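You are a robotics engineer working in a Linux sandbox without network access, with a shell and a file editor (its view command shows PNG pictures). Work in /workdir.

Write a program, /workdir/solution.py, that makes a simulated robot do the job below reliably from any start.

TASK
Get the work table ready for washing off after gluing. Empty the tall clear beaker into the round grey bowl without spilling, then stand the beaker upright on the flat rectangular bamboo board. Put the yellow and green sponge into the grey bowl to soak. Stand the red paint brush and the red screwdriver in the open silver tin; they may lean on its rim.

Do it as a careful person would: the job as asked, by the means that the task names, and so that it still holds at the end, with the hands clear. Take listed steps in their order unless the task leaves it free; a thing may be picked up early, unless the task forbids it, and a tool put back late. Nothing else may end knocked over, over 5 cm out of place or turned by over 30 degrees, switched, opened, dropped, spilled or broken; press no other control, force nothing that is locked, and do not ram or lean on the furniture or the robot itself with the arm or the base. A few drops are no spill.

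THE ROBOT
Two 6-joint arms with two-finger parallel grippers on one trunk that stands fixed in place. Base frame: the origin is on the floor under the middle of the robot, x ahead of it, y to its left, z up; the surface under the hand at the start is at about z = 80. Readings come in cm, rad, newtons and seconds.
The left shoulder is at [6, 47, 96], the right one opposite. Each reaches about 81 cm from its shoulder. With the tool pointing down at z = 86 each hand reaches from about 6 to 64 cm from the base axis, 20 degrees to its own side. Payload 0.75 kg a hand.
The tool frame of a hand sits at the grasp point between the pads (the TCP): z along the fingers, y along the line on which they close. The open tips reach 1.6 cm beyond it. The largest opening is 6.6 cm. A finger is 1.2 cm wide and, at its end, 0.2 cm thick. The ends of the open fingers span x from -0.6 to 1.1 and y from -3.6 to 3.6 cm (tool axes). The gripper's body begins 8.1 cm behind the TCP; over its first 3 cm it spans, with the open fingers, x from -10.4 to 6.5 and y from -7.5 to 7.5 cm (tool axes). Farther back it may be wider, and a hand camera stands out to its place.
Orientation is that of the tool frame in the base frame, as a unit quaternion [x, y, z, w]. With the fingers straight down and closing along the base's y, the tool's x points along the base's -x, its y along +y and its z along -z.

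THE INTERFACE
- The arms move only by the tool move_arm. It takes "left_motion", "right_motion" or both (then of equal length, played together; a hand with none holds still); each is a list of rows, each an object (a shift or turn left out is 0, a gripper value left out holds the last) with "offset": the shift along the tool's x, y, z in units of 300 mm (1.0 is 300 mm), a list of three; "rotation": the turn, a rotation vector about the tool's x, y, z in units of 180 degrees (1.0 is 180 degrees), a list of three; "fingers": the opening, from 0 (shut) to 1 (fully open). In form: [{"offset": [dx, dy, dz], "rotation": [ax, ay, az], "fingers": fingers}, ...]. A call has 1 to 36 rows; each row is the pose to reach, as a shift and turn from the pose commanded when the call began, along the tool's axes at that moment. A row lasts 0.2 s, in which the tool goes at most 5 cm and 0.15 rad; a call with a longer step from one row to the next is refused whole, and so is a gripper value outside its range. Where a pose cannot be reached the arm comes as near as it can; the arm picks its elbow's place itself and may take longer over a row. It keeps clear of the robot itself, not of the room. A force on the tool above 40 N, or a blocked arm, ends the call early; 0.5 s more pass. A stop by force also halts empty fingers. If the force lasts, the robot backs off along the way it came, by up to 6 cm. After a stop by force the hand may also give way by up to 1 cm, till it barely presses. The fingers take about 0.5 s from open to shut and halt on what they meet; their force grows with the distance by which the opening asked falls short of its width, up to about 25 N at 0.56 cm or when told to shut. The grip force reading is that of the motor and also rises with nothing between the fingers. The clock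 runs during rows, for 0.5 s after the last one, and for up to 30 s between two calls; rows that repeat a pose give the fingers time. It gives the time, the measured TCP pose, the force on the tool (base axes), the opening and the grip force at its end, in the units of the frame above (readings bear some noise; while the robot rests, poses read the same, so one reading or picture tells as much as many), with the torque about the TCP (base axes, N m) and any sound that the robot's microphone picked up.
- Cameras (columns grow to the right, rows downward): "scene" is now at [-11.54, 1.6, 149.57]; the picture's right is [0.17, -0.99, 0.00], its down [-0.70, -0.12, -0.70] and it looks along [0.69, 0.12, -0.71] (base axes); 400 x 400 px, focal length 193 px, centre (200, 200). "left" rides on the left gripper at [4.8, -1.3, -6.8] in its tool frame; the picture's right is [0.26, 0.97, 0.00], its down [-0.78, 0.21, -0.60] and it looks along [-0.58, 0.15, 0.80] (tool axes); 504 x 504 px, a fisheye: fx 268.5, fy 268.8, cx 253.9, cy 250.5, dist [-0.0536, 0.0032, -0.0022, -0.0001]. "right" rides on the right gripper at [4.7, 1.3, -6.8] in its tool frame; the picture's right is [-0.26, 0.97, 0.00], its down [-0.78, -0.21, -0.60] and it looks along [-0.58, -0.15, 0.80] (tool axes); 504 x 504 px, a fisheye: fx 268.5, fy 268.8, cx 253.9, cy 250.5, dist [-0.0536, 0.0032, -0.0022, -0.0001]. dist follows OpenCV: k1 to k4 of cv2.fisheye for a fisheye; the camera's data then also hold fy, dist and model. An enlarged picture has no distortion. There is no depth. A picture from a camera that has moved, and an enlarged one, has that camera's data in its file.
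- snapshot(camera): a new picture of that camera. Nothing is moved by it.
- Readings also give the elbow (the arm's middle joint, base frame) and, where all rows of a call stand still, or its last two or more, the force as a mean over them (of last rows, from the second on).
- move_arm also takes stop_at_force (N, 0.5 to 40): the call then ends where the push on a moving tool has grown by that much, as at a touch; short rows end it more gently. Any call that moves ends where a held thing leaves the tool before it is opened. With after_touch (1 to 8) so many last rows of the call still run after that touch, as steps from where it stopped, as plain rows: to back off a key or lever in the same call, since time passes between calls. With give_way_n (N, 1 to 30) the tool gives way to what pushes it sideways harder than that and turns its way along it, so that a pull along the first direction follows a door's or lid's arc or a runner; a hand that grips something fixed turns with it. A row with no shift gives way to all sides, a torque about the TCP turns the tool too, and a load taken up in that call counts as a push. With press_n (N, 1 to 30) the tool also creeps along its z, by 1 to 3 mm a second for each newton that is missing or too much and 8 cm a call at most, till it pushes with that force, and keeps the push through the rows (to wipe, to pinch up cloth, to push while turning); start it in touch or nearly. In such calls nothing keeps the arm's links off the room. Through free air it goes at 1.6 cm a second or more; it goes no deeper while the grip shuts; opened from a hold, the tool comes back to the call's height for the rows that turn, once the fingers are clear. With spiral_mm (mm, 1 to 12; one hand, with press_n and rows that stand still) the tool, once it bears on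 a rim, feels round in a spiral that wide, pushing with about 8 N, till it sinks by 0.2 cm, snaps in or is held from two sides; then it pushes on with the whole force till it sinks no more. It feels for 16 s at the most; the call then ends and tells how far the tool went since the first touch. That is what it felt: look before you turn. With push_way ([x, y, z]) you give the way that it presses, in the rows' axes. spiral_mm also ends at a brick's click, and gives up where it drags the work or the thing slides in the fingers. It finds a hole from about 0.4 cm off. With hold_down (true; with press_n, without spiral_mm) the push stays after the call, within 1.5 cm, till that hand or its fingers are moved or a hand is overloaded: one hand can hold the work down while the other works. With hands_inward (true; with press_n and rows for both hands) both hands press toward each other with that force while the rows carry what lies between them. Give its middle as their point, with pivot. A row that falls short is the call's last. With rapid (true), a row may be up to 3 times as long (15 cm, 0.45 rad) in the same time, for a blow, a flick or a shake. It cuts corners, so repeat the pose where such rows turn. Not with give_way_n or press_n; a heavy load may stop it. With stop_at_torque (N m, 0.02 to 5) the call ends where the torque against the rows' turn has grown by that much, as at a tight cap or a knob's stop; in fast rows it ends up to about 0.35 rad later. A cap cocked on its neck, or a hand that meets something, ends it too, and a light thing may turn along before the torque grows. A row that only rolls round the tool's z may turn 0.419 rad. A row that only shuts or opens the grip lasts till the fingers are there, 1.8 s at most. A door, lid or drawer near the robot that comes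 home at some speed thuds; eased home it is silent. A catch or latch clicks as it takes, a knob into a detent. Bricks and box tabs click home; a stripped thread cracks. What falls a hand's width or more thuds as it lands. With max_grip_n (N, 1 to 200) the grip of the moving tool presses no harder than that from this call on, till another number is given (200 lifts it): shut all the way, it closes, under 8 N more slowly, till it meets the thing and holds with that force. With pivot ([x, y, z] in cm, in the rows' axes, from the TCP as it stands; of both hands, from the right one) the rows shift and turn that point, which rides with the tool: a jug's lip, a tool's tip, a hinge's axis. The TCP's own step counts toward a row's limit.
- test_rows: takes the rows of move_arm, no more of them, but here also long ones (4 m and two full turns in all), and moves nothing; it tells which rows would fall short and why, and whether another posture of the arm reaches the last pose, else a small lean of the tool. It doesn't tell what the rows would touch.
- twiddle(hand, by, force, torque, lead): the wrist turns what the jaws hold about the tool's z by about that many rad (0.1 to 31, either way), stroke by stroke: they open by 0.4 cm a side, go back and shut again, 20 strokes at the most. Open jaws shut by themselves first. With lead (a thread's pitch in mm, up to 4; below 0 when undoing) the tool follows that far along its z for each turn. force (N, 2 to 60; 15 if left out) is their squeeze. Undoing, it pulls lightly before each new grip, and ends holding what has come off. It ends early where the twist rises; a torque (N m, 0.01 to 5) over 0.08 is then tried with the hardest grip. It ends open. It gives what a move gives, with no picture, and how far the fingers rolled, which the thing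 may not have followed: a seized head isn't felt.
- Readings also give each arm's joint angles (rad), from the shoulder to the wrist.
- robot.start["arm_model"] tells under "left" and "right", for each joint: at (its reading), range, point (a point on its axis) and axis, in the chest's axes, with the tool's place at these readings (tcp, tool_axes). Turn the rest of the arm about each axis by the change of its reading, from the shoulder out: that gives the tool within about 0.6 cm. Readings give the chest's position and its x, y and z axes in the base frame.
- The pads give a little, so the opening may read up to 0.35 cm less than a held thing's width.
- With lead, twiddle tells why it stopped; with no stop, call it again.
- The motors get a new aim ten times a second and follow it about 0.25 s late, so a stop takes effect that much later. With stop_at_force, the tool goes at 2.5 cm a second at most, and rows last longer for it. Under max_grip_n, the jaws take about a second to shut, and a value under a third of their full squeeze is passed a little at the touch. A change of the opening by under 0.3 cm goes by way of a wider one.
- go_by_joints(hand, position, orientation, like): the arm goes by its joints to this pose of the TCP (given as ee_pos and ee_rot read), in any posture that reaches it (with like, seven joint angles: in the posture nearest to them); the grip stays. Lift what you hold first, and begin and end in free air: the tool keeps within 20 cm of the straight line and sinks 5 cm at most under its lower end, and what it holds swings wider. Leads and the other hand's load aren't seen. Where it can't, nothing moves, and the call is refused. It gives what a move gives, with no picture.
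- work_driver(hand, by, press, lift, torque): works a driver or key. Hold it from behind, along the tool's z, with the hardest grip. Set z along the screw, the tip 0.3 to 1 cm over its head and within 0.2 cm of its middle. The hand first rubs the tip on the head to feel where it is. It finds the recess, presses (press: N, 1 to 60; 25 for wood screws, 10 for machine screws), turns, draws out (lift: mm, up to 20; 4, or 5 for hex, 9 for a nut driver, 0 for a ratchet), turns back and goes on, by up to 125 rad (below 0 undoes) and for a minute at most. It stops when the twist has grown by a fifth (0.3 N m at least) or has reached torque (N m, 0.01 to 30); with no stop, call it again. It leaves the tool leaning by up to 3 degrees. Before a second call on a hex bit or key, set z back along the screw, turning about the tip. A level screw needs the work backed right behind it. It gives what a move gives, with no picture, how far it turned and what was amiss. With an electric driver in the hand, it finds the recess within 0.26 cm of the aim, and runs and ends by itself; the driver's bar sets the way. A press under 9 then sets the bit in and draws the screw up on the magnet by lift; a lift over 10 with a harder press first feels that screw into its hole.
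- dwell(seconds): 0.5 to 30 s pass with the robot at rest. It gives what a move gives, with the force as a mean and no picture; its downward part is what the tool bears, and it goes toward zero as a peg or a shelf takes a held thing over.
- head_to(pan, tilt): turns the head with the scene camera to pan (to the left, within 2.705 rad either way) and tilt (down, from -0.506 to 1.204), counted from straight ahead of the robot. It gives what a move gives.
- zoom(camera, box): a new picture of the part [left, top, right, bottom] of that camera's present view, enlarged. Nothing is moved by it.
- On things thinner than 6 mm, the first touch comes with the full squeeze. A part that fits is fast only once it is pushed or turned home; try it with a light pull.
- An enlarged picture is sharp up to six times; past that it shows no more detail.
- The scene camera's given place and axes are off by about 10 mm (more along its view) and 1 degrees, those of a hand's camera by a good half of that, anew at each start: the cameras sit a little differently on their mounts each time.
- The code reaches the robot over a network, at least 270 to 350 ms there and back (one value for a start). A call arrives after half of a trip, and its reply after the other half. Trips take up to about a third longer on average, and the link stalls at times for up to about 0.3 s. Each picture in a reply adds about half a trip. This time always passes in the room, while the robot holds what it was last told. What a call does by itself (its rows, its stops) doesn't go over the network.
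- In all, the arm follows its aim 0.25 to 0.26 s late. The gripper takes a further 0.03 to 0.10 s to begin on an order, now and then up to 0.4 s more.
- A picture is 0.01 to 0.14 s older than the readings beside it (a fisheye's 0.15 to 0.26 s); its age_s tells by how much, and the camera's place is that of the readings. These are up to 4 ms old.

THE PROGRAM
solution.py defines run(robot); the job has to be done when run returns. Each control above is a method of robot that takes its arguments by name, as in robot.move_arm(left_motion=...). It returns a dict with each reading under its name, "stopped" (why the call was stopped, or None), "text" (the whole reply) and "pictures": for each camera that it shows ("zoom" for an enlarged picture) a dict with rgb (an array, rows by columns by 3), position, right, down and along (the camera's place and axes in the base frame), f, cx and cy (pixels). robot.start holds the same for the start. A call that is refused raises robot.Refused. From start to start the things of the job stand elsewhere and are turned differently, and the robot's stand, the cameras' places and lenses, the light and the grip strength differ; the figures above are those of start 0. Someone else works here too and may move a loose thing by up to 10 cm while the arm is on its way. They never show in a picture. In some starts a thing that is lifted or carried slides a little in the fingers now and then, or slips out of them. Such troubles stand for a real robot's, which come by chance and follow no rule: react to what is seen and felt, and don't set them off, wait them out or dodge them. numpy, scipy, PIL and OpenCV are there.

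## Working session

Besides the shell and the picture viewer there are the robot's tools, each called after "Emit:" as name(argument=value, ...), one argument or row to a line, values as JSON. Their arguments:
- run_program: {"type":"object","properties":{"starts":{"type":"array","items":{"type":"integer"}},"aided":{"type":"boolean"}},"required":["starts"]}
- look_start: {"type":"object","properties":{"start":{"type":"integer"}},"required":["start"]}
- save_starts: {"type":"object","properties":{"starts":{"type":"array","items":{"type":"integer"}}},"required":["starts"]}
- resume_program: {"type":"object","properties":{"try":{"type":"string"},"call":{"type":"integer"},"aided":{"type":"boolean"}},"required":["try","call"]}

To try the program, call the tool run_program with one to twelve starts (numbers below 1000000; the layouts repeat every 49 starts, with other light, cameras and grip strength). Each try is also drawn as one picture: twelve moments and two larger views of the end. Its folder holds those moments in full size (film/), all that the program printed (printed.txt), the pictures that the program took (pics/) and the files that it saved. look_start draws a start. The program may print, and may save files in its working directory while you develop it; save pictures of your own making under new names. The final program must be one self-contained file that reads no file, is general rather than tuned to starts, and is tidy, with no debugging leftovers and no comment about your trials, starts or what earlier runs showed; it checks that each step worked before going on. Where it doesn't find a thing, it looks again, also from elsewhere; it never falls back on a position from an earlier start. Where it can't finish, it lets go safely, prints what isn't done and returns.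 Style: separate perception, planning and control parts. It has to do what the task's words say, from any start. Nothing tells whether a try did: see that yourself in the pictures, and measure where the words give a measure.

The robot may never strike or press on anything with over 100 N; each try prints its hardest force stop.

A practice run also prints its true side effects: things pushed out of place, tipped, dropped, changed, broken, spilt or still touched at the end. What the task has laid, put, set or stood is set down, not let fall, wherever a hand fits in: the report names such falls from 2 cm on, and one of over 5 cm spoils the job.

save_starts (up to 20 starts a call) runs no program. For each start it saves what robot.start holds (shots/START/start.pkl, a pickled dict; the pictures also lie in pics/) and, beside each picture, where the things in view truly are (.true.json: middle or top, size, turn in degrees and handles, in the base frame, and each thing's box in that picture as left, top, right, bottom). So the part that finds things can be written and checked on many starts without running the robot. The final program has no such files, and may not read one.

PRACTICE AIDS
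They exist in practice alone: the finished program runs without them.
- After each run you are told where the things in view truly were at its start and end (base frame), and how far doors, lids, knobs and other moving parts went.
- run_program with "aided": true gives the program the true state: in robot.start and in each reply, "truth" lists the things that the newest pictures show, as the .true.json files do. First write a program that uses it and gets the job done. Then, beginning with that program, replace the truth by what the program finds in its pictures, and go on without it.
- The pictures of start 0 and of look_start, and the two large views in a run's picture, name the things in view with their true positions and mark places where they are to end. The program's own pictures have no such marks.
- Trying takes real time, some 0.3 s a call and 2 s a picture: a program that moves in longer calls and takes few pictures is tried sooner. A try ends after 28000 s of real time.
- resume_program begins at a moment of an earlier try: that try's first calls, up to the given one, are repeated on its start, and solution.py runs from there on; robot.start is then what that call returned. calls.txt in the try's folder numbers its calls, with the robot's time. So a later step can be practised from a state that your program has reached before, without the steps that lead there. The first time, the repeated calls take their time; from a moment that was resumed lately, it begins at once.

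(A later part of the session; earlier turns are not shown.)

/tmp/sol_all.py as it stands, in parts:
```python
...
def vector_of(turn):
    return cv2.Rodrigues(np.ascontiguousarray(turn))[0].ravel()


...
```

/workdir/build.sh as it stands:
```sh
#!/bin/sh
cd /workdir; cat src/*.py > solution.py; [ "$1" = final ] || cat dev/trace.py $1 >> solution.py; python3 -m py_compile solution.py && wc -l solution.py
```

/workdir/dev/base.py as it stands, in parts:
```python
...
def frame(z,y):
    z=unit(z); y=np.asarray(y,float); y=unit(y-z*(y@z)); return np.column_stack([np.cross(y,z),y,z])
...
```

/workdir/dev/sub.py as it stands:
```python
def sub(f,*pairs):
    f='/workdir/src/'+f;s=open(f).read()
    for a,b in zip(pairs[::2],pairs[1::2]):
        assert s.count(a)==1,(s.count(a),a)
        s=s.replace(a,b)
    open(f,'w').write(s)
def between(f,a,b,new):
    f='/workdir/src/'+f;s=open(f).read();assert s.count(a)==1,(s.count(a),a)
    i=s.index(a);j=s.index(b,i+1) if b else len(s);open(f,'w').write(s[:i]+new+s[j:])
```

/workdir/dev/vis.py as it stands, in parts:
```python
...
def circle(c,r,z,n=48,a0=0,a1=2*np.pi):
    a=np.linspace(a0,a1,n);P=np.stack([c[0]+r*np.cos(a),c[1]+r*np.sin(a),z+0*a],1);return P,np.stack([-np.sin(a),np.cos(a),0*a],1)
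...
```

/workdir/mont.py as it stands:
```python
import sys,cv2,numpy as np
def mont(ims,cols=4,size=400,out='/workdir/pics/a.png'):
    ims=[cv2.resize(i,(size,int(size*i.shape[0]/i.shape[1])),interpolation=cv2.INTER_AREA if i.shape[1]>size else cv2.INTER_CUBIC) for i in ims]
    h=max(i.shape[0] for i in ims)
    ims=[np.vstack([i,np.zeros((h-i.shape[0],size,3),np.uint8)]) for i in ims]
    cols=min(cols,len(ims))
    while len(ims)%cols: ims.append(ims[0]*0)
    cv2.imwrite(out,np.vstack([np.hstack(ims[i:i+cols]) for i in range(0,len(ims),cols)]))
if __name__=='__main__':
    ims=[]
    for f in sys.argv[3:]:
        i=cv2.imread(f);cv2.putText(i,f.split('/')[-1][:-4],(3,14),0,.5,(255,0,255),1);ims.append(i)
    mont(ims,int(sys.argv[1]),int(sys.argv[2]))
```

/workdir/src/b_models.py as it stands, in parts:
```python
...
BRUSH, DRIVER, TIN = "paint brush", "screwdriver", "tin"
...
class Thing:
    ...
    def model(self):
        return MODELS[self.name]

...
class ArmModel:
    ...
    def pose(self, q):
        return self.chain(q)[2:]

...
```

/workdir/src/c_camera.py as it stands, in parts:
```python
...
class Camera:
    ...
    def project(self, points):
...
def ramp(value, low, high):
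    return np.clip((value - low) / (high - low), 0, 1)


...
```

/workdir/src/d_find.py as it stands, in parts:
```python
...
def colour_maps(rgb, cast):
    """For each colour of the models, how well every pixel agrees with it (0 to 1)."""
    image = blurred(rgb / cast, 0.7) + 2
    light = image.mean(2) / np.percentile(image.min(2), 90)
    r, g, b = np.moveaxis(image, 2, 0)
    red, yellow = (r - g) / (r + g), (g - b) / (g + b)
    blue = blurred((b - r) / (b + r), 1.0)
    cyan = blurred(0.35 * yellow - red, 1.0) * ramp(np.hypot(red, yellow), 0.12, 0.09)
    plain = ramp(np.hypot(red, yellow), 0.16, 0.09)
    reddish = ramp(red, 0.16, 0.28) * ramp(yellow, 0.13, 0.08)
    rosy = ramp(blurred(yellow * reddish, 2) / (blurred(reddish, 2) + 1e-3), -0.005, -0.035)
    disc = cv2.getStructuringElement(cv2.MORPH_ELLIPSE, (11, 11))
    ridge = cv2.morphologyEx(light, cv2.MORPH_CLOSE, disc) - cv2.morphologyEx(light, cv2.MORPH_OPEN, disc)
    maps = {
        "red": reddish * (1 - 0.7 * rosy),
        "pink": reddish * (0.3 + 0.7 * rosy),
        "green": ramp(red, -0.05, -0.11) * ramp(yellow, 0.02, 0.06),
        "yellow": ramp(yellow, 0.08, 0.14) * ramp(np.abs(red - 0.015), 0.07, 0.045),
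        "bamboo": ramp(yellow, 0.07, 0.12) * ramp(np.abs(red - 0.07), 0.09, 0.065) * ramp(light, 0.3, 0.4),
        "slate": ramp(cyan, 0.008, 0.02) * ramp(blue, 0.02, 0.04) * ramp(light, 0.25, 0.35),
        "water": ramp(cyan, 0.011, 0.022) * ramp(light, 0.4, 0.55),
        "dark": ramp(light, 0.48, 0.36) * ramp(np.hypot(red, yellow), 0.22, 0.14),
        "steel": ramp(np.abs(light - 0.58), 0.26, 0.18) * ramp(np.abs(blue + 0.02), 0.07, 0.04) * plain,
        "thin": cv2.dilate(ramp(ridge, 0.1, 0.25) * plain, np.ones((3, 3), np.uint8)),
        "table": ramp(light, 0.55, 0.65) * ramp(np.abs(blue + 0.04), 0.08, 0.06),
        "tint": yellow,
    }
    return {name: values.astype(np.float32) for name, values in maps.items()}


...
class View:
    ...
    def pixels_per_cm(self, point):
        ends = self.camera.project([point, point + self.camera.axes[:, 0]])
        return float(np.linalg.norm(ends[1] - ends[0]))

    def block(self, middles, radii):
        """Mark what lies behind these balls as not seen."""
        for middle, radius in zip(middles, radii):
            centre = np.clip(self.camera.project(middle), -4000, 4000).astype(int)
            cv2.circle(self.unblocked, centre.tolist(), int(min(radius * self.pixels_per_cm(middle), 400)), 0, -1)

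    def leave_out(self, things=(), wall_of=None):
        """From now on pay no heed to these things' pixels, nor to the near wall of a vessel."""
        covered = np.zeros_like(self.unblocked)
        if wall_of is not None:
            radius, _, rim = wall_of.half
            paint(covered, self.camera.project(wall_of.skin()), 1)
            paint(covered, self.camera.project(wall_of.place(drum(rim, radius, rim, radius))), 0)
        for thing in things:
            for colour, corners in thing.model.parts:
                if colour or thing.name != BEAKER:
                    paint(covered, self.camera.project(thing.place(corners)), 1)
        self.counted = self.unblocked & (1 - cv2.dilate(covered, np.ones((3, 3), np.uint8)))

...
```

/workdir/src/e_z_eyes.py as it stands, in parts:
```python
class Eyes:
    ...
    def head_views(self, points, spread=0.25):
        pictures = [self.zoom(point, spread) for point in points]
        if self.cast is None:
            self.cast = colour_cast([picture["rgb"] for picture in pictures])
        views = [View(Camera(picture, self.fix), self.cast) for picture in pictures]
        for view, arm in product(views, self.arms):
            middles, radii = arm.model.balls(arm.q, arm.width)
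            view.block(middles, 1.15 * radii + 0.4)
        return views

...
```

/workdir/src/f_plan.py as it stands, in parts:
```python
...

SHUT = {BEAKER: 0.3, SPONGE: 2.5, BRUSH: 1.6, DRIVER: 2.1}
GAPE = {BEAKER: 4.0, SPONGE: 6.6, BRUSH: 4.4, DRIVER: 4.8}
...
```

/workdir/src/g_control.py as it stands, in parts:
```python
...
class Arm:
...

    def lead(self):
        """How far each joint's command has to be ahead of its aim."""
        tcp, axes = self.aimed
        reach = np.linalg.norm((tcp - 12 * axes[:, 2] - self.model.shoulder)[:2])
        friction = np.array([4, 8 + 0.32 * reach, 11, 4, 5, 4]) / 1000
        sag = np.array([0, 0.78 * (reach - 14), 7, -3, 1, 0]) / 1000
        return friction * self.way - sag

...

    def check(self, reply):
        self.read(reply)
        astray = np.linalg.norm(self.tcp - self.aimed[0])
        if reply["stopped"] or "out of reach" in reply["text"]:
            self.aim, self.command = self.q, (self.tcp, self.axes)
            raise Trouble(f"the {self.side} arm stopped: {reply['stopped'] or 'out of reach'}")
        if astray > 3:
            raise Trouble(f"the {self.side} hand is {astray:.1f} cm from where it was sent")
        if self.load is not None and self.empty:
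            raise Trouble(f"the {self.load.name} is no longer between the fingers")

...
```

Emit:
run_program(
  starts=[0],
  aided=true,
)

```text
start 0: the program ran to its end; ended at 186 s after 122 calls; force stops 0; side effects: glue brush is still touched; picture: runs/011_start0/film.png
truly, at the start (base frame, cm): tall plastic beaker middle [40.8, 30.7, 86.0], turned -91.0 degrees; grey water bowl middle [55.0, 30.0, 83.0], turned -90.0 degrees; bamboo panel middle [38.3, 47.9, 80.9], turned -96.0 degrees; sponge middle [40.1, 19.5, 81.6]; paint brush middle [45.4, -6.9, 80.6], turned 2.0 degrees; brush tin middle [51.3, 10.6, 84.2], turned 75.0 degrees; red screwdriver middle [50.1, -29.6, 81.1], turned -86.0 degrees
truly, at the end (base frame, cm): tall plastic beaker middle [38.5, 47.8, 87.9], turned -64.0 degrees; grey water bowl middle [55.0, 30.0, 83.0], turned -90.0 degrees; bamboo panel middle [38.3, 47.9, 80.9], turned -96.0 degrees; sponge middle [55.0, 30.0, 82.0]; paint brush middle [52.2, 11.1, 98.7], turned -122.0 degrees; brush tin middle [51.3, 10.6, 84.2], turned 75.0 degrees; red screwdriver middle [50.1, -29.6, 81.1], turned -86.0 degrees; maple glue block middle [62.0, 10.0, 81.6], turned 0.0 degrees; bamboo glue block middle [66.0, 2.5, 81.6], turned -62.0 degrees; sanding block middle [64.5, -10.0, 81.5], turned -114.0 degrees; green trigger clamp release button middle [73.7, 23.1, 81.4], slid to -0.0 (shut 0.0, open 0.5); glue dish middle [78.0, 10.0, 81.7], turned -90.0 degrees; green trigger clamp jaw middle [73.2, 29.3, 81.4], slid to 12.0 (shut 0.0, open 15.0); green trigger clamp trigger middle [78.4, 25.1, 81.3], turned to -0.0 degrees (shut 0.0, open 22.0); long trigger clamp release button middle [26.3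, 76.7, 108.1], slid to -0.0 (shut 0.0, open 0.5); green trigger clamp middle [68.5, 34.0, 81.7], turned -90.0 degrees
truly, parts that move: long trigger clamp release button slides from 0 (shut) to 5 (open) mm: -0 at the start, -0 to -0 on the way, -0 at the end; long trigger clamp trigger turns from 0 (shut) to 22 (open) degrees: -0 at the start, -0 to -0 on the way, -0 at the end; green trigger clamp jaw slides from 0 (shut) to 150 (open) mm: 120 at the start, 120 to 120 on the way, 120 at the end; green trigger clamp trigger turns from 0 (shut) to 22 (open) degrees: -0 at the start, -0 to -0 on the way, -0 at the end; green trigger clamp release button slides from 0 (shut) to 5 (open) mm: -0 at the start, -0 to -0 on the way, -0 at the end; front parallel clamp handle turns from -2880 (shut) to 2880 (open) degrees: 0 at the start, 0 to 0 on the way, 0 at the end; long trigger clamp jaw slides from 0 (shut) to 610 (open) mm: 444.8 at the start, 444.8 to 444.8 on the way, 444.8 at the end; front parallel clamp release button slides from 0 (shut) to 5 (open) mm: -0 at the start, -0 to -0 on the way, -0 at the end
Trouble: row 1 steps farther than a row can; nothing moved.
Trouble: row 1 steps farther than a row can; nothing moved.
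Trouble: row 1 steps farther than a row can; nothing moved.
Trouble: row 1 steps farther than a row can; nothing moved.
Trouble: row 1 steps farther than a row can; nothing moved.
Trouble: row 1 steps farther than a row can; nothing moved.
Not done: stand the paint brush in the tin; stand the screwdriver in the tin.
```

```bash
cd /workdir && cut -c1-170 runs/011_start0/trace.txt | sed 's/  */ /g; s/move<//; s/shift<//' | awk 'NR>12' | sed 's/ q .*//' ; python3 mont.py 6 320 $(ls runs/011_start0/v*.jpg | sed -n 5,28p)
```

```text
 m l 25.4 pick_up<take [ 45.1 28.8 101.3] err [ 0.06 0.1 -0.04] F [ 2. -0. -10.] w 0.25 24.4
 m l 29.7 travel<bring [ 63.9 26.9 101.4] err [-0.03 -0.05 -0.44] F [3. 0. 4.] w 0.25 24.7
look look<unmoved<bring v07 
 held beaker [63.31 27. 94.87] ([63.3, 26.2, 94.9], -92.0, 42, [86.5, 103.4])
 m l 33.0 empty_beaker [62.1 27.5 99.3] err [ 0.02 0.05 -0.23] F [20. -6. -4.] w 0.24 24.6
look look<unmoved<empty_beaker v08 
 held beaker [63.49 27.08 93.15] ([63.2, 25.8, 93.4], -100.0, 61, [85.2, 101.5])
 m l 41.6 empty_beaker [58.7 28.7 99. ] err [ 0.1 0.24 -0.35] F [2. 0. 6.] w 0.22 24.7
 m l 49.0 empty_beaker [ 55.2 29.9 100.9] err [ 0.07 0.26 -0.3 ] F [ 2. -1. 6.] w 0.2 24.8
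 m l 51.8 empty_beaker [ 55.2 29.9 100.9] err [ 0.02 0.28 -0.39] F [ 2. -0. 5.] w 0.2 24.4
 m l 57.6 empty_beaker [ 63.9 26.9 101.4] err [0.15 0.32 0.04] F [-19. 8. -5.] w 0.2 25.2
 m l 63.3 travel<bring [ 42.5 48. 103.2] err [-0.11 -0.08 0.2 ] F [16. -1. 2.] w 0.2 25.3
look look<unmoved<bring v09 
 held beaker [38.07 47.76 99.1 ] ([38.3, 47.6, 99.2], -64.0, 2, [93.0, 105.4])
 m l 66.1 let_go<stand_beaker [42.5 48. 94.7] err [-0.03 0.08 -0.4 ] F [ 1. -1. 5.] w 0.2 25.0
 m l 67.3 let_go [42.5 48. 93.7] err [-0.12 0.07 -0.21] F [2. 0. 6.] w 0.2 25.0
 m l 68.5 touch_down [42.5 48. 93.4] err [-0.11 0.06 -0.28] F [ 2. -1. 6.] w 0.2 24.6
 m l 69.7 touch_down [42.5 48. 93.1] err [-0.07 0.06 -0.26] F [2. 0. 6.] w 0.2 25.2
 m l 70.9 touch_down [42.5 48. 92.8] err [-0.02 0.08 -0.22] F [1. 0. 6.] w 0.2 25.0
 m l 72.1 touch_down [42.5 48. 92.5] err [-0.12 0.06 -0.22] F [ 2. -0. 6.] w 0.2 25.1
 m l 73.4 touch_down [42.5 48. 92.2] err [-0. 0.07 -0.08] F [1. 0. 9.] w 0.2 25.4
 m l 74.7 touch_down [42.5 48. 91.9] err [0.06 0.08 0.13] F [ 5. -0. 10.] w 0.22 24.6
 m l 75.9 touch_down [42.5 48. 91.6] err [0.18 0.07 0.29] F [ 8. 0. 18.] w 0.23 25.6
touch True 91.89 81.49
 m l 77.1 open<let_go<stand_beaker [42.5 48. 91.6] err [-0.02 0.08 -0.24] F [0. 1. 5.] w 1.03 0.1
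 m l 78.7 open<let_go<stand_beaker [42.5 48. 91.6] err [-0.09 0.09 -0.32] F [ 0. -1. 4.] w 4.03 0.2
 m l 82.0 stand_beaker [ 42.5 48. 103.2] err [0.08 0.17 0.06] F [ 2. -2. -8.] w 4.03 0.1
look look<confirm<stand_beaker v10 
paling_by 0.53
PICK sponge left cost 1.0 lean [-0. -0.]
 m l 86.7 travel<pick_up [40.3 19.6 93.3] err [ 0.19 -0.26 -0.08] F [-12. 9. 0.] w 6.6 0.1
look look<unmoved<pick_up v11 
 m l 89.9 pick_up<take [40.3 19.6 86.1] err [-0.13 -0.13 -0.11] F [ 2. -2. 6.] w 6.6 0.1
look look<unmoved<pick_up v12 
near v13 sponge match 0.97 seen 0.86 [39.94 19.47 82. ] yaw 15 tilt 9 [ 0.96 0.27 -0.03] ([40.1, 19.5, 81.6], None, None, None)
 m l 93.4 pick_up [40.3 19.6 82.3] err [-0.22 -0.13 -0.19] F [ 2. -2. 6.] w 6.6 0.1
 m l 96.7 grip<pick_up<take [40.3 19.6 82.3] err [-0.23 -0.03 -0.34] F [-4. 3. 4.] w 4.82 6.2
 m l 97.9 grip<pick_up<take [40.3 19.6 82.3] err [-0.24 -0.03 -0.35] F [ 3. -1. 6.] w 4.66 7.0
 m l 100.2 pick_up [40.3 19.6 86.1] err [ 0.2 -0.42 0.26] F [ 0. 1. -10.] w 4.28 6.9
 m l 102.3 pick_up<take [40.3 19.6 93.3] err [-0.03 -0.18 0.21] F [ 0. 1. -9.] w 4.07 7.0
 m l 106.0 travel<bring [55.2 29.9 93.9] err [-0.04 -0.01 0.05] F [-19. 6. -2.] w 4.04 6.7
look look<unmoved<bring v14 
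 held sponge [54.96 29.99 93.25] ([55.2, 29.9, 93.5], None, None, None)
 m l 108.8 let_go<soak_sponge [55.2 29.9 85.4] err [-0.03 -0.04 -0.1 ] F [ 4. -2. 6.] w 4.04 7.1
 m l 110.1 let_go [55.2 29.9 84.4] err [-0.08 -0.01 -0.08] F [ 1. -1. 5.] w 4.04 7.2
 m l 111.3 touch_down [55.2 29.9 84.1] err [-0.04 -0.01 -0.13] F [ 3. -2. 5.] w 4.04 7.5
 m l 112.5 touch_down [55.2 29.9 83.8] err [-0.04 0. -0.19] F [ 1. -1. 5.] w 4.04 7.0
 m l 113.9 touch_down [55.2 29.9 83.5] err [-0.07 0.02 -0.13] F [ 2. -2. 6.] w 4.04 7.3
 m l 115.1 touch_down [55.2 29.9 83.2] err [-0.07 0.01 -0.05] F [ 3. -2. 6.] w 4.04 7.0
 m l 116.3 touch_down [55.2 29.9 82.9] err [-0.06 0.03 -0.09] F [ 3. -1. 5.] w 4.04 7.2
touch False 82.81 80.5
 m l 118.2 open<let_go<soak_sponge [55.2 29.9 82.9] err [-0.12 0.06 -0.3 ] F [-12. 3. 1.] w 4.99 5.1
 m l 119.8 open<let_go<soak_sponge [55.2 29.9 82.9] err [-0.17 0.11 -0.35] F [-14. 4. 2.] w 6.59 0.0
 m l 122.5 soak_sponge [55.2 29.9 93.9] err [0.14 0.08 0.55] F [ 1. -1. -8.] w 6.59 0.1
look look<confirm<soak_sponge v15 
share_of_bowl 0.2
PICK paint brush right cost 0.2 lean [-0. 0.]
 m l 127.3 travel<step_aside [ 24. 36. 114.] err [ 0.17 -0.19 0.02] F [10. -4. 7.] w 6.59 0.0
 m r 133.5 travel<pick_up [40.2 -7.2 92.7] err [0.1 0.14 0.08] F [-15. -18. -3.] w 4.4 0.1
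look look<unmoved<pick_up v16 
 m r 136.2 pick_up<take [40.2 -7.2 85.2] err [-0.06 0.08 0.08] F [4. 4. 6.] w 4.4 0.1
look look<unmoved<pick_up v17 
 m r 138.6 pick_up [40.2 -7.2 82.6] err [-0.11 0.13 0.06] F [4. 4. 6.] w 4.4 0.0
 m r 139.9 touch_down [40.2 -7.2 82.3] err [-0.18 0.06 -0.03] F [4. 5. 5.] w 4.4 0.1
 m r 141.1 touch_down [40.2 -7.2 82. ] err [-0.23 0.02 -0.13] F [ 0. -0. 5.] w 4.4 0.0
 m r 142.3 touch_down [40.2 -7.2 81.7] err [-0.2 0.04 -0.03] F [ 0. -0. 8.] w 4.39 0.1
 m r 143.6 touch_down [40.2 -7.2 81.4] err [-0.18 0.08 0.26] F [ 3. 5. 12.] w 4.33 0.1
touch True 81.66 None
 m r 145.6 grip<pick_up<take [40.2 -7.2 81.4] err [-0.27 0.25 0.22] F [-6. -5. 8.] w 2.11 24.3
 m r 146.9 grip<pick_up<take [40.2 -7.2 81.4] err [-0.27 0.25 0.22] F [-5. -4. 8.] w 2.11 24.7
 m r 148.9 pick_up [40.2 -7.2 84.9] err [0.07 0.18 0.34] F [ -2. -2. -10.] w 2.11 25.1
 m r 150.9 pick_up<take [40.2 -7.2 92.7] err [0.01 0.24 0.36] F [-1. -2. -9.] w 2.11 25.0
 m r 159.0 travel<bring [ 51.2 9.5 103.6] err [-0.23 0.1 0.18] F [-18. -24. -4.] w 2.11 24.6
 m r 162.2 travel<bring [ 52.3 11.9 104.9] err [-0.13 0.13 -0.06] F [4. 5. 6.] w 2.11 25.0
look look<unmoved<bring v18 
 held paint brush [52.08 11.94 99.68] ([51.8, 12.2, 98.8], -122.0, 75, [90.6, 107.0])
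held v19 paint brush match 0.59 seen 0.51 [51.94 12.33 98.99] yaw -125 tilt 75 [-0.14 -0.21 -0.97] ('tip shift', array([-0.18, 0.19, -0.65])) ([51.8, 12.2, 98.8], -122.0
 m r 164.6 travel<bring [ 52.4 11.3 105.6] err [ 0.07 -0.15 0.33] F [21. 27. 1.] w 2.11 24.8
look look<unmoved<bring v20 
 held paint brush [ 52.32 11.72 100.07] ([52.1, 11.7, 99.9], -126.0, 77, [91.6, 108.1])
look look<survey<recover v21 
 held paint brush [ 52.32 11.72 100.07] ([52.1, 11.7, 99.9], -126.0, 77, [91.7, 108.1])
look look<survey<recover v25 
 held paint brush [ 52.32 11.72 100.07] ([52.1, 11.6, 100.0], -126.0, 77, [91.7, 108.2])
 m r 171.3 travel<bring [ 52.4 11.3 105.6] err [ 0.1 -0.27 0.47] F [15. 18. -1.] w 2.11 25.1
look look<unmoved<bring v29 
 held paint brush [ 52.34 11.61 100.21] ([52.1, 11.6, 100.0], -126.0, 77, [91.8, 108.2])
held v30 paint brush match 0.65 seen 0.61 [ 52.07 11.65 100.29] yaw -131 tilt 76 [-0.16 -0.18 -0.97] ('tip shift', array([-0.42, -0.07, 0.11])) ([52.1, 11.6, 100.0], -1
 m r 173.6 travel<bring [ 52.5 11.2 105.5] err [ 0.04 -0.35 -0.18] F [21. 23. 0.] w 2.11 25.2
look look<unmoved<bring v31 
 held paint brush [52.25 11.41 99.55] ([52.2, 11.5, 99.2], -122.0, 78, [91.0, 107.5])
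look look<survey<recover v32 
 held paint brush [52.25 11.41 99.55] ([52.2, 11.4, 99.3], -122.0, 78, [91.0, 107.5])
look look<survey<recover v36 
 held paint brush [52.25 11.41 99.55] ([52.2, 11.4, 99.3], -122.0, 78, [91.1, 107.6])
 m r 180.3 travel<bring [ 52.5 11.2 105.5] err [ 0.05 -0.48 -0.14] F [15. 16. -2.] w 2.11 25.5
look look<unmoved<bring v40 
 held paint brush [52.27 11.28 99.59] ([52.2, 11.4, 99.4], -122.0, 78, [91.1, 107.6])
held v41 paint brush match 0.60 seen 0.60 [52.16 11.47 99.65] yaw -128 tilt 77 [-0.14 -0.18 -0.97] ('tip shift', array([-0.11, 0.18, 0.06])) ([52.2, 11.4, 99.4], -122.0
 m r 182.5 travel<bring [ 52.6 11. 105.4] err [-0.04 -0.43 -0.65] F [18. 18. -1.] w 2.11 25.2
look look<unmoved<bring v42 
 held paint brush [52.17 11.32 99.08] ([52.2, 11.2, 98.7], -122.0, 78, [90.5, 107.0])
look look<survey<recover v43 
 held paint brush [52.17 11.32 99.08] ([52.2, 11.1, 98.7], -122.0, 78, [90.4, 106.9])
```

View /workdir/pics/a.png

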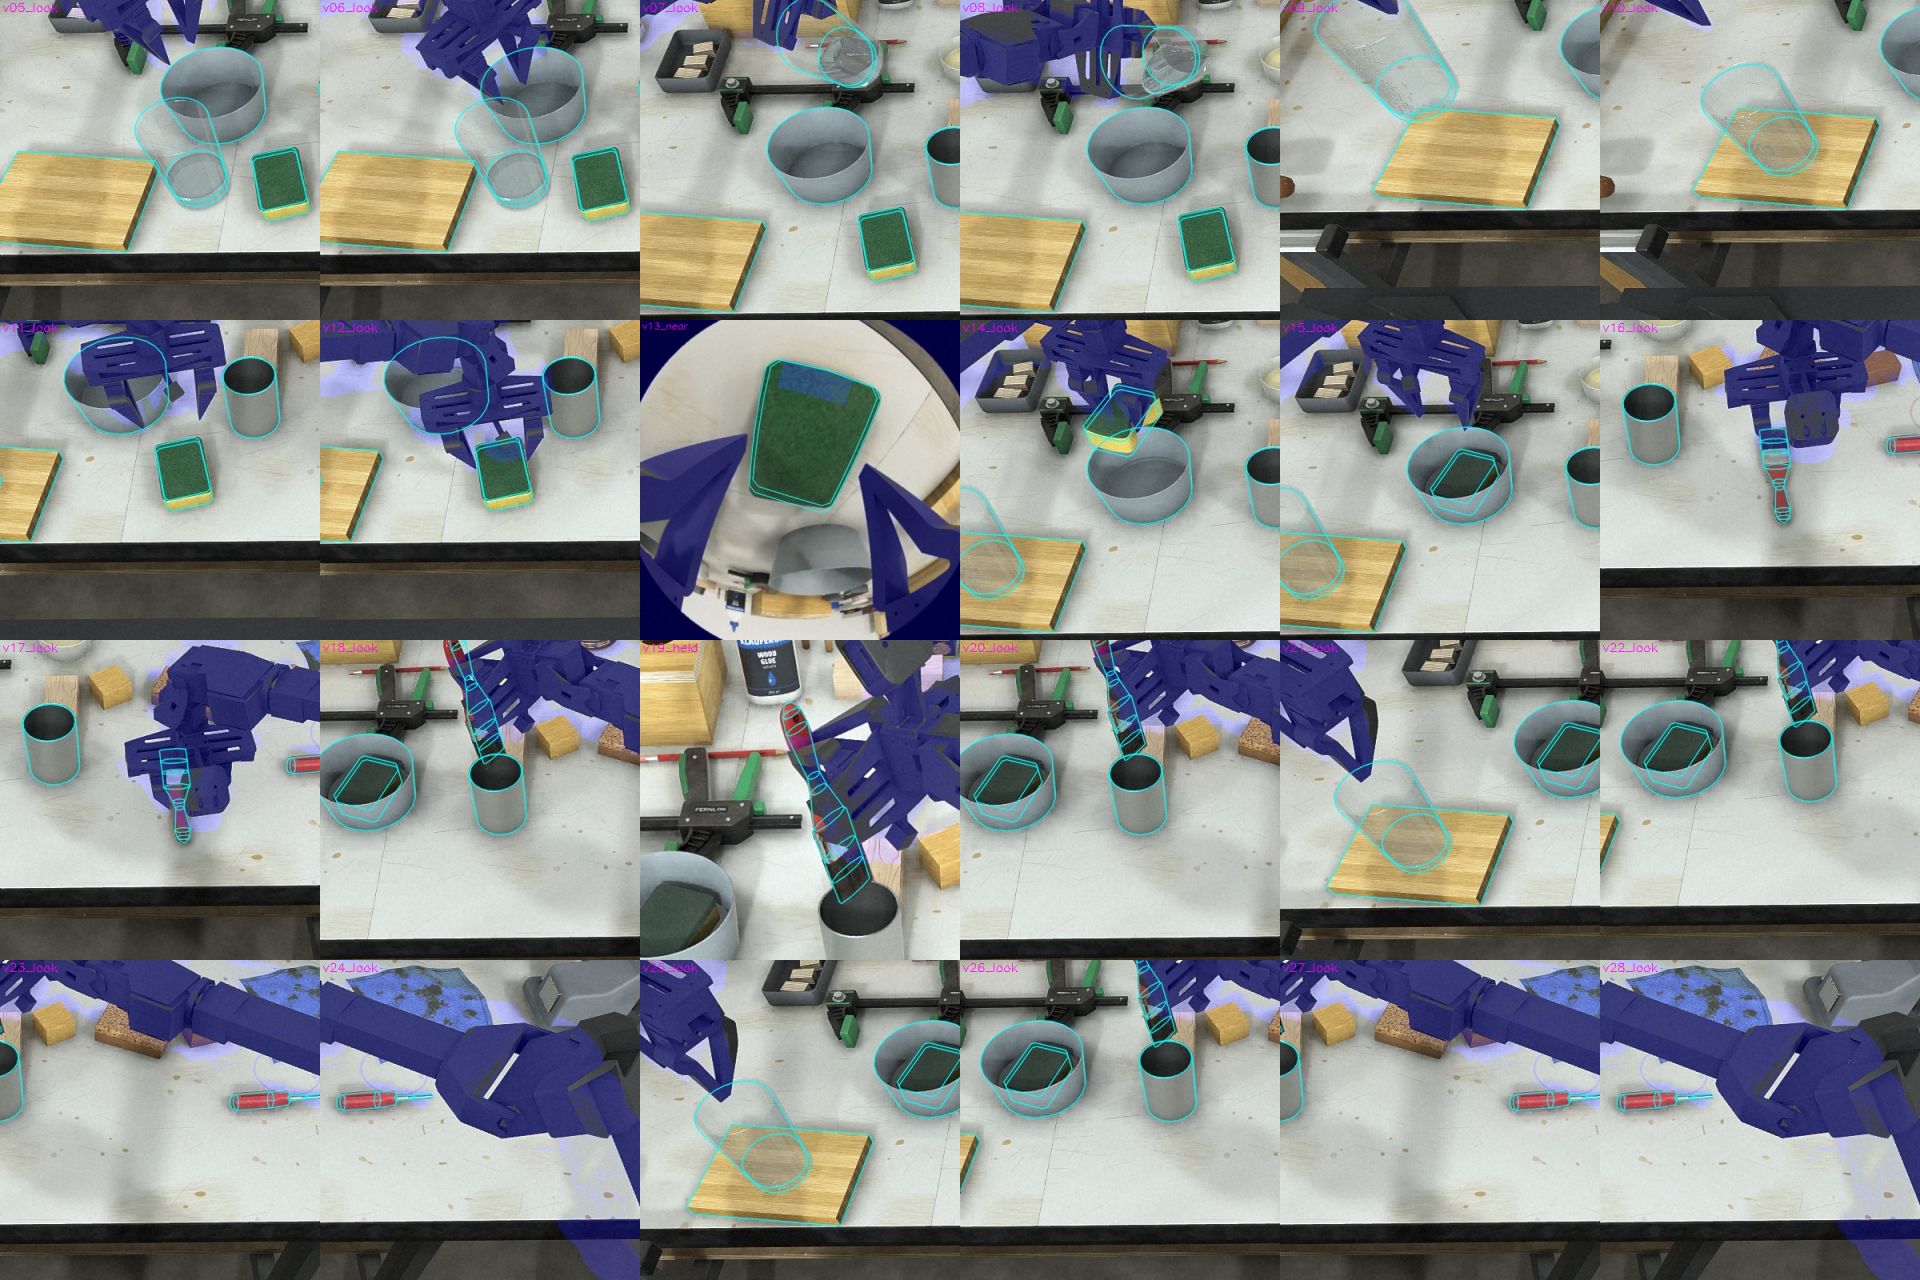

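```bash
cd /workdir/dev && python3 - <<'EOF'
from sub import *
between('g_control.py','    def lead(self):','    def check','''    def lead(self, q, way):
        """How far each joint's command has to be ahead of its aim."""
        tcp, axes = self.model.pose(q)
        reach = np.linalg.norm((tcp - 12 * axes[:, 2] - self.model.shoulder)[:2])
        friction = np.array([4, 8 + 0.32 * reach, 11, 4, 5, 4]) / 1000
        sag = np.array([0, 0.78 * (reach - 14), 7, -3, 1, 0]) / 1000
        return friction * way - sag

    def play(self, postures, fingers=None, **options):
        """Send a row for each posture, and one more where the shoulder turns back."""
        states = [(self.aim, self.way)]
        for q in postures:
            aim, way = states[-1]
            turned = np.clip(way + (q - aim) / 0.004, -1, 1)
            if abs(turned[1] - way[1]) > 0.8:
                states.append((aim, way + 0.65 * (turned - way)))
            states.append((q, turned))
        for first in range(1, len(states), 36):
            batch, (origin, frame) = states[first:first + 36], self.command
            commands = [self.model.pose(q + self.lead(q, way)) for q, way in batch]
            rows = [{"offset": (frame.T @ (tcp - origin) / 30).tolist(),
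                     "rotation": (vector_of(frame.T @ axes) / np.pi).tolist(),
                     **({} if fingers is None else {"fingers": float(fingers)})} for tcp, axes in commands]
            reply = self.robot.move_arm(**{f"{self.side}_motion": rows}, **options)
            (self.aim, self.way), self.command = batch[-1], commands[-1]
            self.check(reply)

''')
between('d_find.py','    def block(self','    def leave_out','''    def block(self, middles, radii):
        """Take what is dark within these balls to be the robot, behind which nothing is seen."""
        robot = np.zeros_like(self.unblocked)
        for middle, radius in zip(middles, radii):
            centre = np.clip(self.camera.project(middle), -4000, 4000).astype(int)
            cv2.circle(robot, centre.tolist(), int(min(radius * self.pixels_per_cm(middle), 400)), 1, -1)
        robot &= self.colours["robot"] > 0.5
        self.unblocked &= 1 - cv2.dilate(robot, np.ones((3, 3), np.uint8))

''')
sub('d_find.py','''        "steel":''','''        "robot": ramp(light, 0.6, 0.5) * ramp(np.hypot(red, yellow), 0.2, 0.12),
        "steel":''')
sub('e_z_eyes.py','1.15 * radii + 0.4','1.25 * radii + 0.7')
sub('f_plan.py','SPONGE: 2.5, BRUSH: 1.6','SPONGE: 4.0, BRUSH: 2.0')
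EOF
cd .. && ./build.sh && cat > tr.sh <<'EOF'
#!/bin/sh
# compact trace: everything but moves and plain looks
for d in "$@"; do echo "== $d $(tail -1 $d/printed.txt)"; grep -v '^  m \|^   held\|^look .* v[0-9]* $\|get_ready' $d/trace.txt | sed 's/  */ /g; s/array//; s/look look<//' | cut -c1-210; done
EOF
chmod +x tr.sh
```

```text
1511 solution.py
```

Emit:
run_program(
  starts=[0,12,38],
  aided=true,
)

```text
start 0: the program ran to its end; ended at 249 s after 129 calls; force stops 0; side effects: none; picture: runs/012_start0/film.png
truly, at the start (base frame, cm): tall plastic beaker middle [40.8, 30.7, 86.0], turned -91.0 degrees; grey water bowl middle [55.0, 30.0, 83.0], turned -90.0 degrees; bamboo panel middle [38.3, 47.9, 80.9], turned -96.0 degrees; sponge middle [40.1, 19.5, 81.6]; paint brush middle [45.4, -6.9, 80.6], turned 2.0 degrees; brush tin middle [51.3, 10.6, 84.2], turned 75.0 degrees; red screwdriver middle [50.1, -29.6, 81.1], turned -86.0 degrees
truly, at the end (base frame, cm): tall plastic beaker middle [38.5, 47.7, 87.9], turned -64.0 degrees; grey water bowl middle [55.0, 30.0, 83.0], turned -90.0 degrees; bamboo panel middle [38.3, 47.9, 80.9], turned -96.0 degrees; sponge middle [54.4, 29.2, 82.0]; paint brush middle [53.5, 12.0, 87.6], turned -159.0 degrees; brush tin middle [51.4, 11.2, 84.2], turned 74.0 degrees; red screwdriver middle [50.4, 12.1, 86.6], turned -121.0 degrees
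truly, parts that move: long trigger clamp release button slides from 0 (shut) to 5 (open) mm: -0 at the start, -0 to -0 on the way, -0 at the end; long trigger clamp trigger turns from 0 (shut) to 22 (open) degrees: -0 at the start, -0 to -0 on the way, -0 at the end; green trigger clamp jaw slides from 0 (shut) to 150 (open) mm: 120 at the start, 120 to 120 on the way, 120 at the end; green trigger clamp trigger turns from 0 (shut) to 22 (open) degrees: -0 at the start, -0 to -0 on the way, -0 at the end; green trigger clamp release button slides from 0 (shut) to 5 (open) mm: -0 at the start, -0 to -0 on the way, -0 at the end; front parallel clamp handle turns from -2880 (shut) to 2880 (open) degrees: 0 at the start, 0 to 0 on the way, 0 at the end; long trigger clamp jaw slides from 0 (shut) to 610 (open) mm: 444.8 at the start, 444.8 to 444.8 on the way, 444.8 at the end; front parallel clamp release button slides from 0 (shut) to 5 (open) mm: -0 at the start, -0 to -0 on the way, -0 at the end
The job is done.

start 12: the program ran to its end; ended at 282 s after 157 calls; force stops 0; side effects: brush pot tipped; brush pot was pushed out of place; picture: runs/012_start12/film.png
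truly, at the start (base frame, cm): tall plastic beaker middle [40.5, 21.1, 86.0], turned -100.0 degrees; grey water bowl middle [60.0, 30.0, 83.0], turned -90.0 degrees; bamboo panel middle [53.4, 49.2, 80.9], turned 174.0 degrees; sponge middle [40.2, 10.3, 81.6]; paint brush middle [46.6, -3.6, 80.6], turned -76.0 degrees; brush tin middle [58.9, -12.6, 84.2], turned -93.0 degrees; grey sander stand middle [76.8, 181.6, 37.5], turned -90.0 degrees; red screwdriver middle [47.4, -24.1, 81.1], turned -43.0 degrees
truly, at the end (base frame, cm): tall plastic beaker middle [53.6, 49.4, 87.9], turned -62.0 degrees; grey water bowl middle [60.0, 30.0, 83.0], turned -90.0 degrees; bamboo panel middle [53.4, 49.2, 80.9], turned 174.0 degrees; sponge middle [59.7, 29.9, 83.6]; paint brush middle [64.1, -8.8, 80.6], turned -110.0 degrees; brush tin middle [55.5, -8.7, 83.7], turned -128.0 degrees; red screwdriver middle [47.4, -24.1, 81.1], turned -43.0 degrees
truly, parts that move: long trigger clamp trigger turns from 0 (shut) to 22 (open) degrees: -0 at the start, -0 to -0 on the way, -0 at the end; green trigger clamp jaw slides from 0 (shut) to 150 (open) mm: 120 at the start, 120 to 120 on the way, 120 at the end; green trigger clamp trigger turns from 0 (shut) to 22 (open) degrees: -0 at the start, -0 to -0 on the way, -0 at the end; green trigger clamp release button slides from 0 (shut) to 5 (open) mm: -0 at the start, -0 to -0 on the way, -0 at the end; front parallel clamp handle turns from -2880 (shut) to 2880 (open) degrees: 0 at the start, 0 to 0 on the way, 0 at the end
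Trouble: the paint brush is not seen at the tin.
Trouble: the paint brush is not seen at the tin.
Trouble: there is no free grip on the paint brush.
Trouble: there is no free grip on the paint brush.
Trouble: there is no free grip on the paint brush.
Not done: stand the paint brush in the tin; stand the screwdriver in the tin.

start 38: the program ran to its end; ended at 424 s after 289 calls; force stops 1, the hardest at 40 N; side effects: none; picture: runs/012_start38/film.png
truly, at the start (base frame, cm): tall plastic beaker middle [37.2, 15.3, 86.0], turned -82.0 degrees; grey water bowl middle [55.0, 20.0, 83.0], turned -90.0 degrees; bamboo panel middle [44.9, 39.3, 80.9], turned 14.0 degrees; sponge middle [51.9, -2.6, 81.6]; paint brush middle [37.7, -8.0, 80.6], turned -112.0 degrees; brush tin middle [51.8, -17.2, 84.2], turned 153.0 degrees; grey sander stand middle [71.8, 171.6, 37.5], turned -90.0 degrees; red screwdriver middle [48.8, -29.2, 81.1], turned -16.0 degrees; short walnut brace middle [65.0, -32.0, 81.5], turned -74.0 degrees; blue shop rag middle [70.1, -49.3, 80.1], its own corners [[58.3, -40.7, 80.1], [60.9, -60.0, 80.1], [80.4, -57.5, 80.2], [77.9, -38.3, 80.2]], 100% lying open
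truly, at the end (base frame, cm): tall plastic beaker middle [45.0, 39.1, 87.9], turned -47.0 degrees; grey water bowl middle [55.0, 20.0, 83.0], turned -90.0 degrees; bamboo panel middle [44.9, 39.3, 80.9], turned 14.0 degrees; sponge middle [53.5, 9.3, 84.7]; paint brush middle [37.7, -8.0, 80.6], turned -112.0 degrees; brush tin middle [51.8, -17.2, 84.2], turned 153.0 degrees; red screwdriver middle [48.8, -29.2, 81.1], turned -16.0 degrees; front parallel clamp handle middle [31.5, 62.6, 84.4], turned to 0.0 degrees (shut -2880.0, open 2880.0); side parallel clamp jaw middle [22.1, 72.2, 88.6], slid to 62.63 (shut 0.0, open 66.0)
truly, parts that move: long trigger clamp jaw slides from 0 (shut) to 610 (open) mm: 444.8 at the start, 444.8 to 444.8 on the way, 444.8 at the end; front parallel clamp handle turns from -2880 (shut) to 2880 (open) degrees: 0 at the start, 0 to 0 on the way, 0 at the end; front parallel clamp release button slides from 0 (shut) to 5 (open) mm: -0 at the start, -0 to -0 on the way, -0 at the end; side parallel clamp release button slides from 0 (shut) to 5 (open) mm: -0 at the start, -0 to -0 on the way, -0 at the end; side parallel clamp jaw slides from 0 (shut) to 660 (open) mm: 626.3 at the start, 626.3 to 626.3 on the way, 626.3 at the end; green trigger clamp jaw slides from 0 (shut) to 150 (open) mm: 120 at the start, 120 to 120 on the way, 120 at the end; green trigger clamp trigger turns from 0 (shut) to 22 (open) degrees: -0 at the start, -0 to -0 on the way, -0 at the end; green trigger clamp release button slides from 0 (shut) to 5 (open) mm: -0 at the start, -0 to -0 on the way, -0 at the end
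Trouble: the sponge is no longer between the fingers.
Trouble: the left arm stopped: stopped in row 2 (left hand): the force on the tool passed its limit at 40 N (the readings are from after the stop); the commanded pose is now the measured one.
Trouble: row 1 steps farther than a row can; nothing moved.
Trouble: the sponge keeps moving.
Trouble: the sponge keeps moving.
Trouble: the sponge keeps moving.
Not done: put the sponge into the bowl; stand the paint brush in the tin; stand the screwdriver in the tin.
```

```bash
cd /workdir && ./tr.sh runs/012_start0 runs/012_start12; ./tr.sh runs/012_start38 | head -24; python3 mont.py 6 320 $(ls runs/012_start0/v*.jpg | tail -11| sed -n '1p;3p;7p;8p;11p') $(ls runs/012_start12/v*.jpg | sed -n 13,31p)
```

```text
== runs/012_start0 The job is done.
PICK beaker left cost 0.0 lean [-0. -0.]
touch True 91.87 81.49
paling_by 0.52
PICK sponge left cost 1.0 lean [-0. -0.]
near v13 sponge match 0.96 seen 0.86 [39.89 19.45 82.05] yaw 16 tilt 11 [ 0.96 0.28 -0.03] ([40.1, 19.5, 81.6], None, None, None)
touch False 82.76 80.45
share_of_bowl 0.16
PICK paint brush right cost 0.2 lean [-0. 0.]
touch True 81.67 None
held v19 paint brush match 0.68 seen 0.54 [51.3 12.12 99.01] yaw -134 tilt 71 [-0.23 -0.24 -0.94] ('tip shift', ([-1.32, -0.14, -0.31])) ([51.7, 12.2, 98.6], -126.0, 75, [90.4, 106.7])
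touch True 94.68 80.92
tin v22 paint brush match 0.90 seen 0.54 [53.07 11.87 87.65] yaw -135 tilt 111 [-0.32 -0.32 -0.89] ([52.9, 11.8, 87.4], -142.0, 57, [80.2, 94.7])
PICK screwdriver right cost 1.2 lean [-0. -0.]
touch True 81.64 None
held v26 screwdriver match 0.75 seen 0.30 [48.24 9.72 98.95] yaw -127 tilt 46 [-0.42 -0.56 -0.71] ('tip shift', ([-3.85, -4.84, 2.89])) ([49.9, 12.0, 97.4], -109.0, 81, [90.5, 104.3])
touch True 92.6 80.86
tin v29 screwdriver match 0.93 seen 0.38 [50.62 12.14 86.74] yaw -98 tilt 107 [-0.04 -0.29 -0.95] ([50.4, 12.1, 86.6], -121.0, 69, [79.8, 93.3])
== runs/012_start12 Not done: stand the paint brush in the tin; stand the screwdriver in the tin.
PICK beaker left cost 0.0 lean [ 0. -0.]
touch True 91.71 81.33
paling_by 0.53
PICK sponge left cost 1.0 lean [-0. -0.]
near v13 sponge match 0.97 seen 0.95 [40.42 10.81 81.8 ] yaw -168 tilt 6 [-0.98 -0.21 -0.02] ([40.2, 10.3, 81.6], None, None, None)
near v14 sponge match 0.98 seen 0.95 [40.42 10.81 81.85] yaw -167 tilt 6 [-0.98 -0.22 -0.02] ([40.2, 10.3, 81.6], None, None, None)
touch False 82.68 80.36
share_of_bowl 0.24
PICK paint brush left cost 2.3 lean [ 6. -0.]
touch True 81.55 None
held v20 paint brush match 0.71 seen 0.57 [ 57.55 -12.24 100.17] yaw -105 tilt 92 [-0.02 -0.06 -1. ] ('tip shift', ([ 0.19, -1.39, 0.48])) ([56.8, -12.1, 100.4], -116.0, 91, [92.1, 108.8])
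touch True 93.42 80.38
tin v23 paint brush match 0.03 seen 0.77 [ 61.28 -13.66 88.53] yaw -24 tilt 90 [ 0.06 -0.03 -1. ] ([45.0, -4.6, 80.6], 110.0, 0, [80.0, 81.3])
tin v25 paint brush match 0.03 seen 0.77 [ 61.28 -13.66 88.53] yaw -24 tilt 90 [ 0.06 -0.03 -1. ] ([45.0, -4.6, 80.6], 110.0, 0, [80.0, 81.3])
TROUBLE the paint brush is not seen at the tin
survey<recover v26 [('paint brush', [45.2, -4.7, 80.6], 109)]
PICK paint brush right cost 0.2 lean [-0. -0.]
touch True 81.74 None
held v33 paint brush match 0.73 seen 0.55 [ 59.69 -11.56 98.5 ] yaw -145 tilt 77 [-0.19 -0.13 -0.97] ('tip shift', ([-0.47, 0.26, -1.05])) ([59.5, -11.0, 98.9], -140.0, 72, [90.7, 107.0])
touch False 94.41 80.15
tin v36 paint brush match 0.04 seen 0.78 [ 61.32 -13.57 88.53] yaw -21 tilt 90 [ 0.06 -0.02 -1. ] ([64.1, -8.8, 80.6], -110.0, 0, [80.0, 81.3])
tin v38 paint brush match 0.04 seen 0.78 [ 61.32 -13.57 88.53] yaw -21 tilt 90 [ 0.06 -0.02 -1. ] ([64.1, -8.8, 80.6], -110.0, 0, [80.0, 81.3])
TROUBLE the paint brush is not seen at the tin
survey<recover v39 [('paint brush', [65.0, -9.5, 80.6], -97)]
TROUBLE there is no free grip on the paint brush
TROUBLE there is no free grip on the paint brush
TROUBLE there is no free grip on the paint brush
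== runs/012_start38 Not done: put the sponge into the bowl; stand the paint brush in the tin; stand the screwdriver in the tin.
PICK beaker left cost 0.0 lean [ 0. -0.]
touch True 91.98 81.56
paling_by 0.5
PICK sponge left cost 6.4 lean [-36. -0.]
near v13 sponge match 0.92 seen 0.75 [51.92 -2.8 81.6 ] yaw 88 tilt 3 [ 0.04 1. -0. ] ([51.9, -2.6, 81.6], None, None, None)
TROUBLE the sponge is no longer between the fingers
TROUBLE the left arm stopped: stopped in row 2 (left hand): the force on the tool passed its limit at 40 N (the readings are from after the stop); the commanded pose is now the measured one
survey<recover v14 [('sponge', [57.7, 10.8, 83.0], 73)]
PICK sponge left cost 9.1 lean [-23. 12.]
near v20 sponge match 0.82 seen 0.88 [52.67 7.78 85.4 ] yaw 62 tilt 91 [0.39 0.73 0.57] ([53.5, 9.3, 84.7], None, None, None)
PICK sponge left cost 9.1 lean [-23. 12.]
near v23 sponge match 0.81 seen 0.88 [52.59 7.65 85. ] yaw 61 tilt 91 [0.41 0.74 0.53] ([53.5, 9.3, 84.7], None, None, None)
PICK sponge left cost 9.1 lean [-23. 12.]
near v26 sponge match 0.80 seen 0.84 [52.62 7.69 85.25] yaw 61 tilt 90 [0.43 0.8 0.42] ([53.5, 9.3, 84.7], None, None, None)
PICK sponge left cost 9.1 lean [-23. 12.]
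near v29 sponge match 0.81 seen 0.87 [52.59 7.65 85.2 ] yaw 61 tilt 91 [0.41 0.74 0.54] ([53.5, 9.3, 84.7], None, None, None)
PICK sponge left cost 9.1 lean [-23. 12.]
near v32 sponge match 0.81 seen 0.87 [52.67 7.78 85.3 ] yaw 62 tilt 91 [0.38 0.72 0.58] ([53.5, 9.3, 84.7], None, None, None)
PICK sponge left cost 9.1 lean [-23. 12.]
near v35 sponge match 0.81 seen 0.84 [52.62 7.69 84.95] yaw 62 tilt 92 [0.43 0.82 0.37] ([53.5, 9.3, 84.7], None, None, None)
PICK sponge left cost 9.1 lean [-23. 12.]
near v38 sponge match 0.81 seen 0.86 [52.65 7.74 85.4 ] yaw 62 tilt 90 [0.38 0.73 0.57] ([53.5, 9.3, 84.7], None, None, None)
PICK sponge left cost 9.1 lean [-23. 12.]
```

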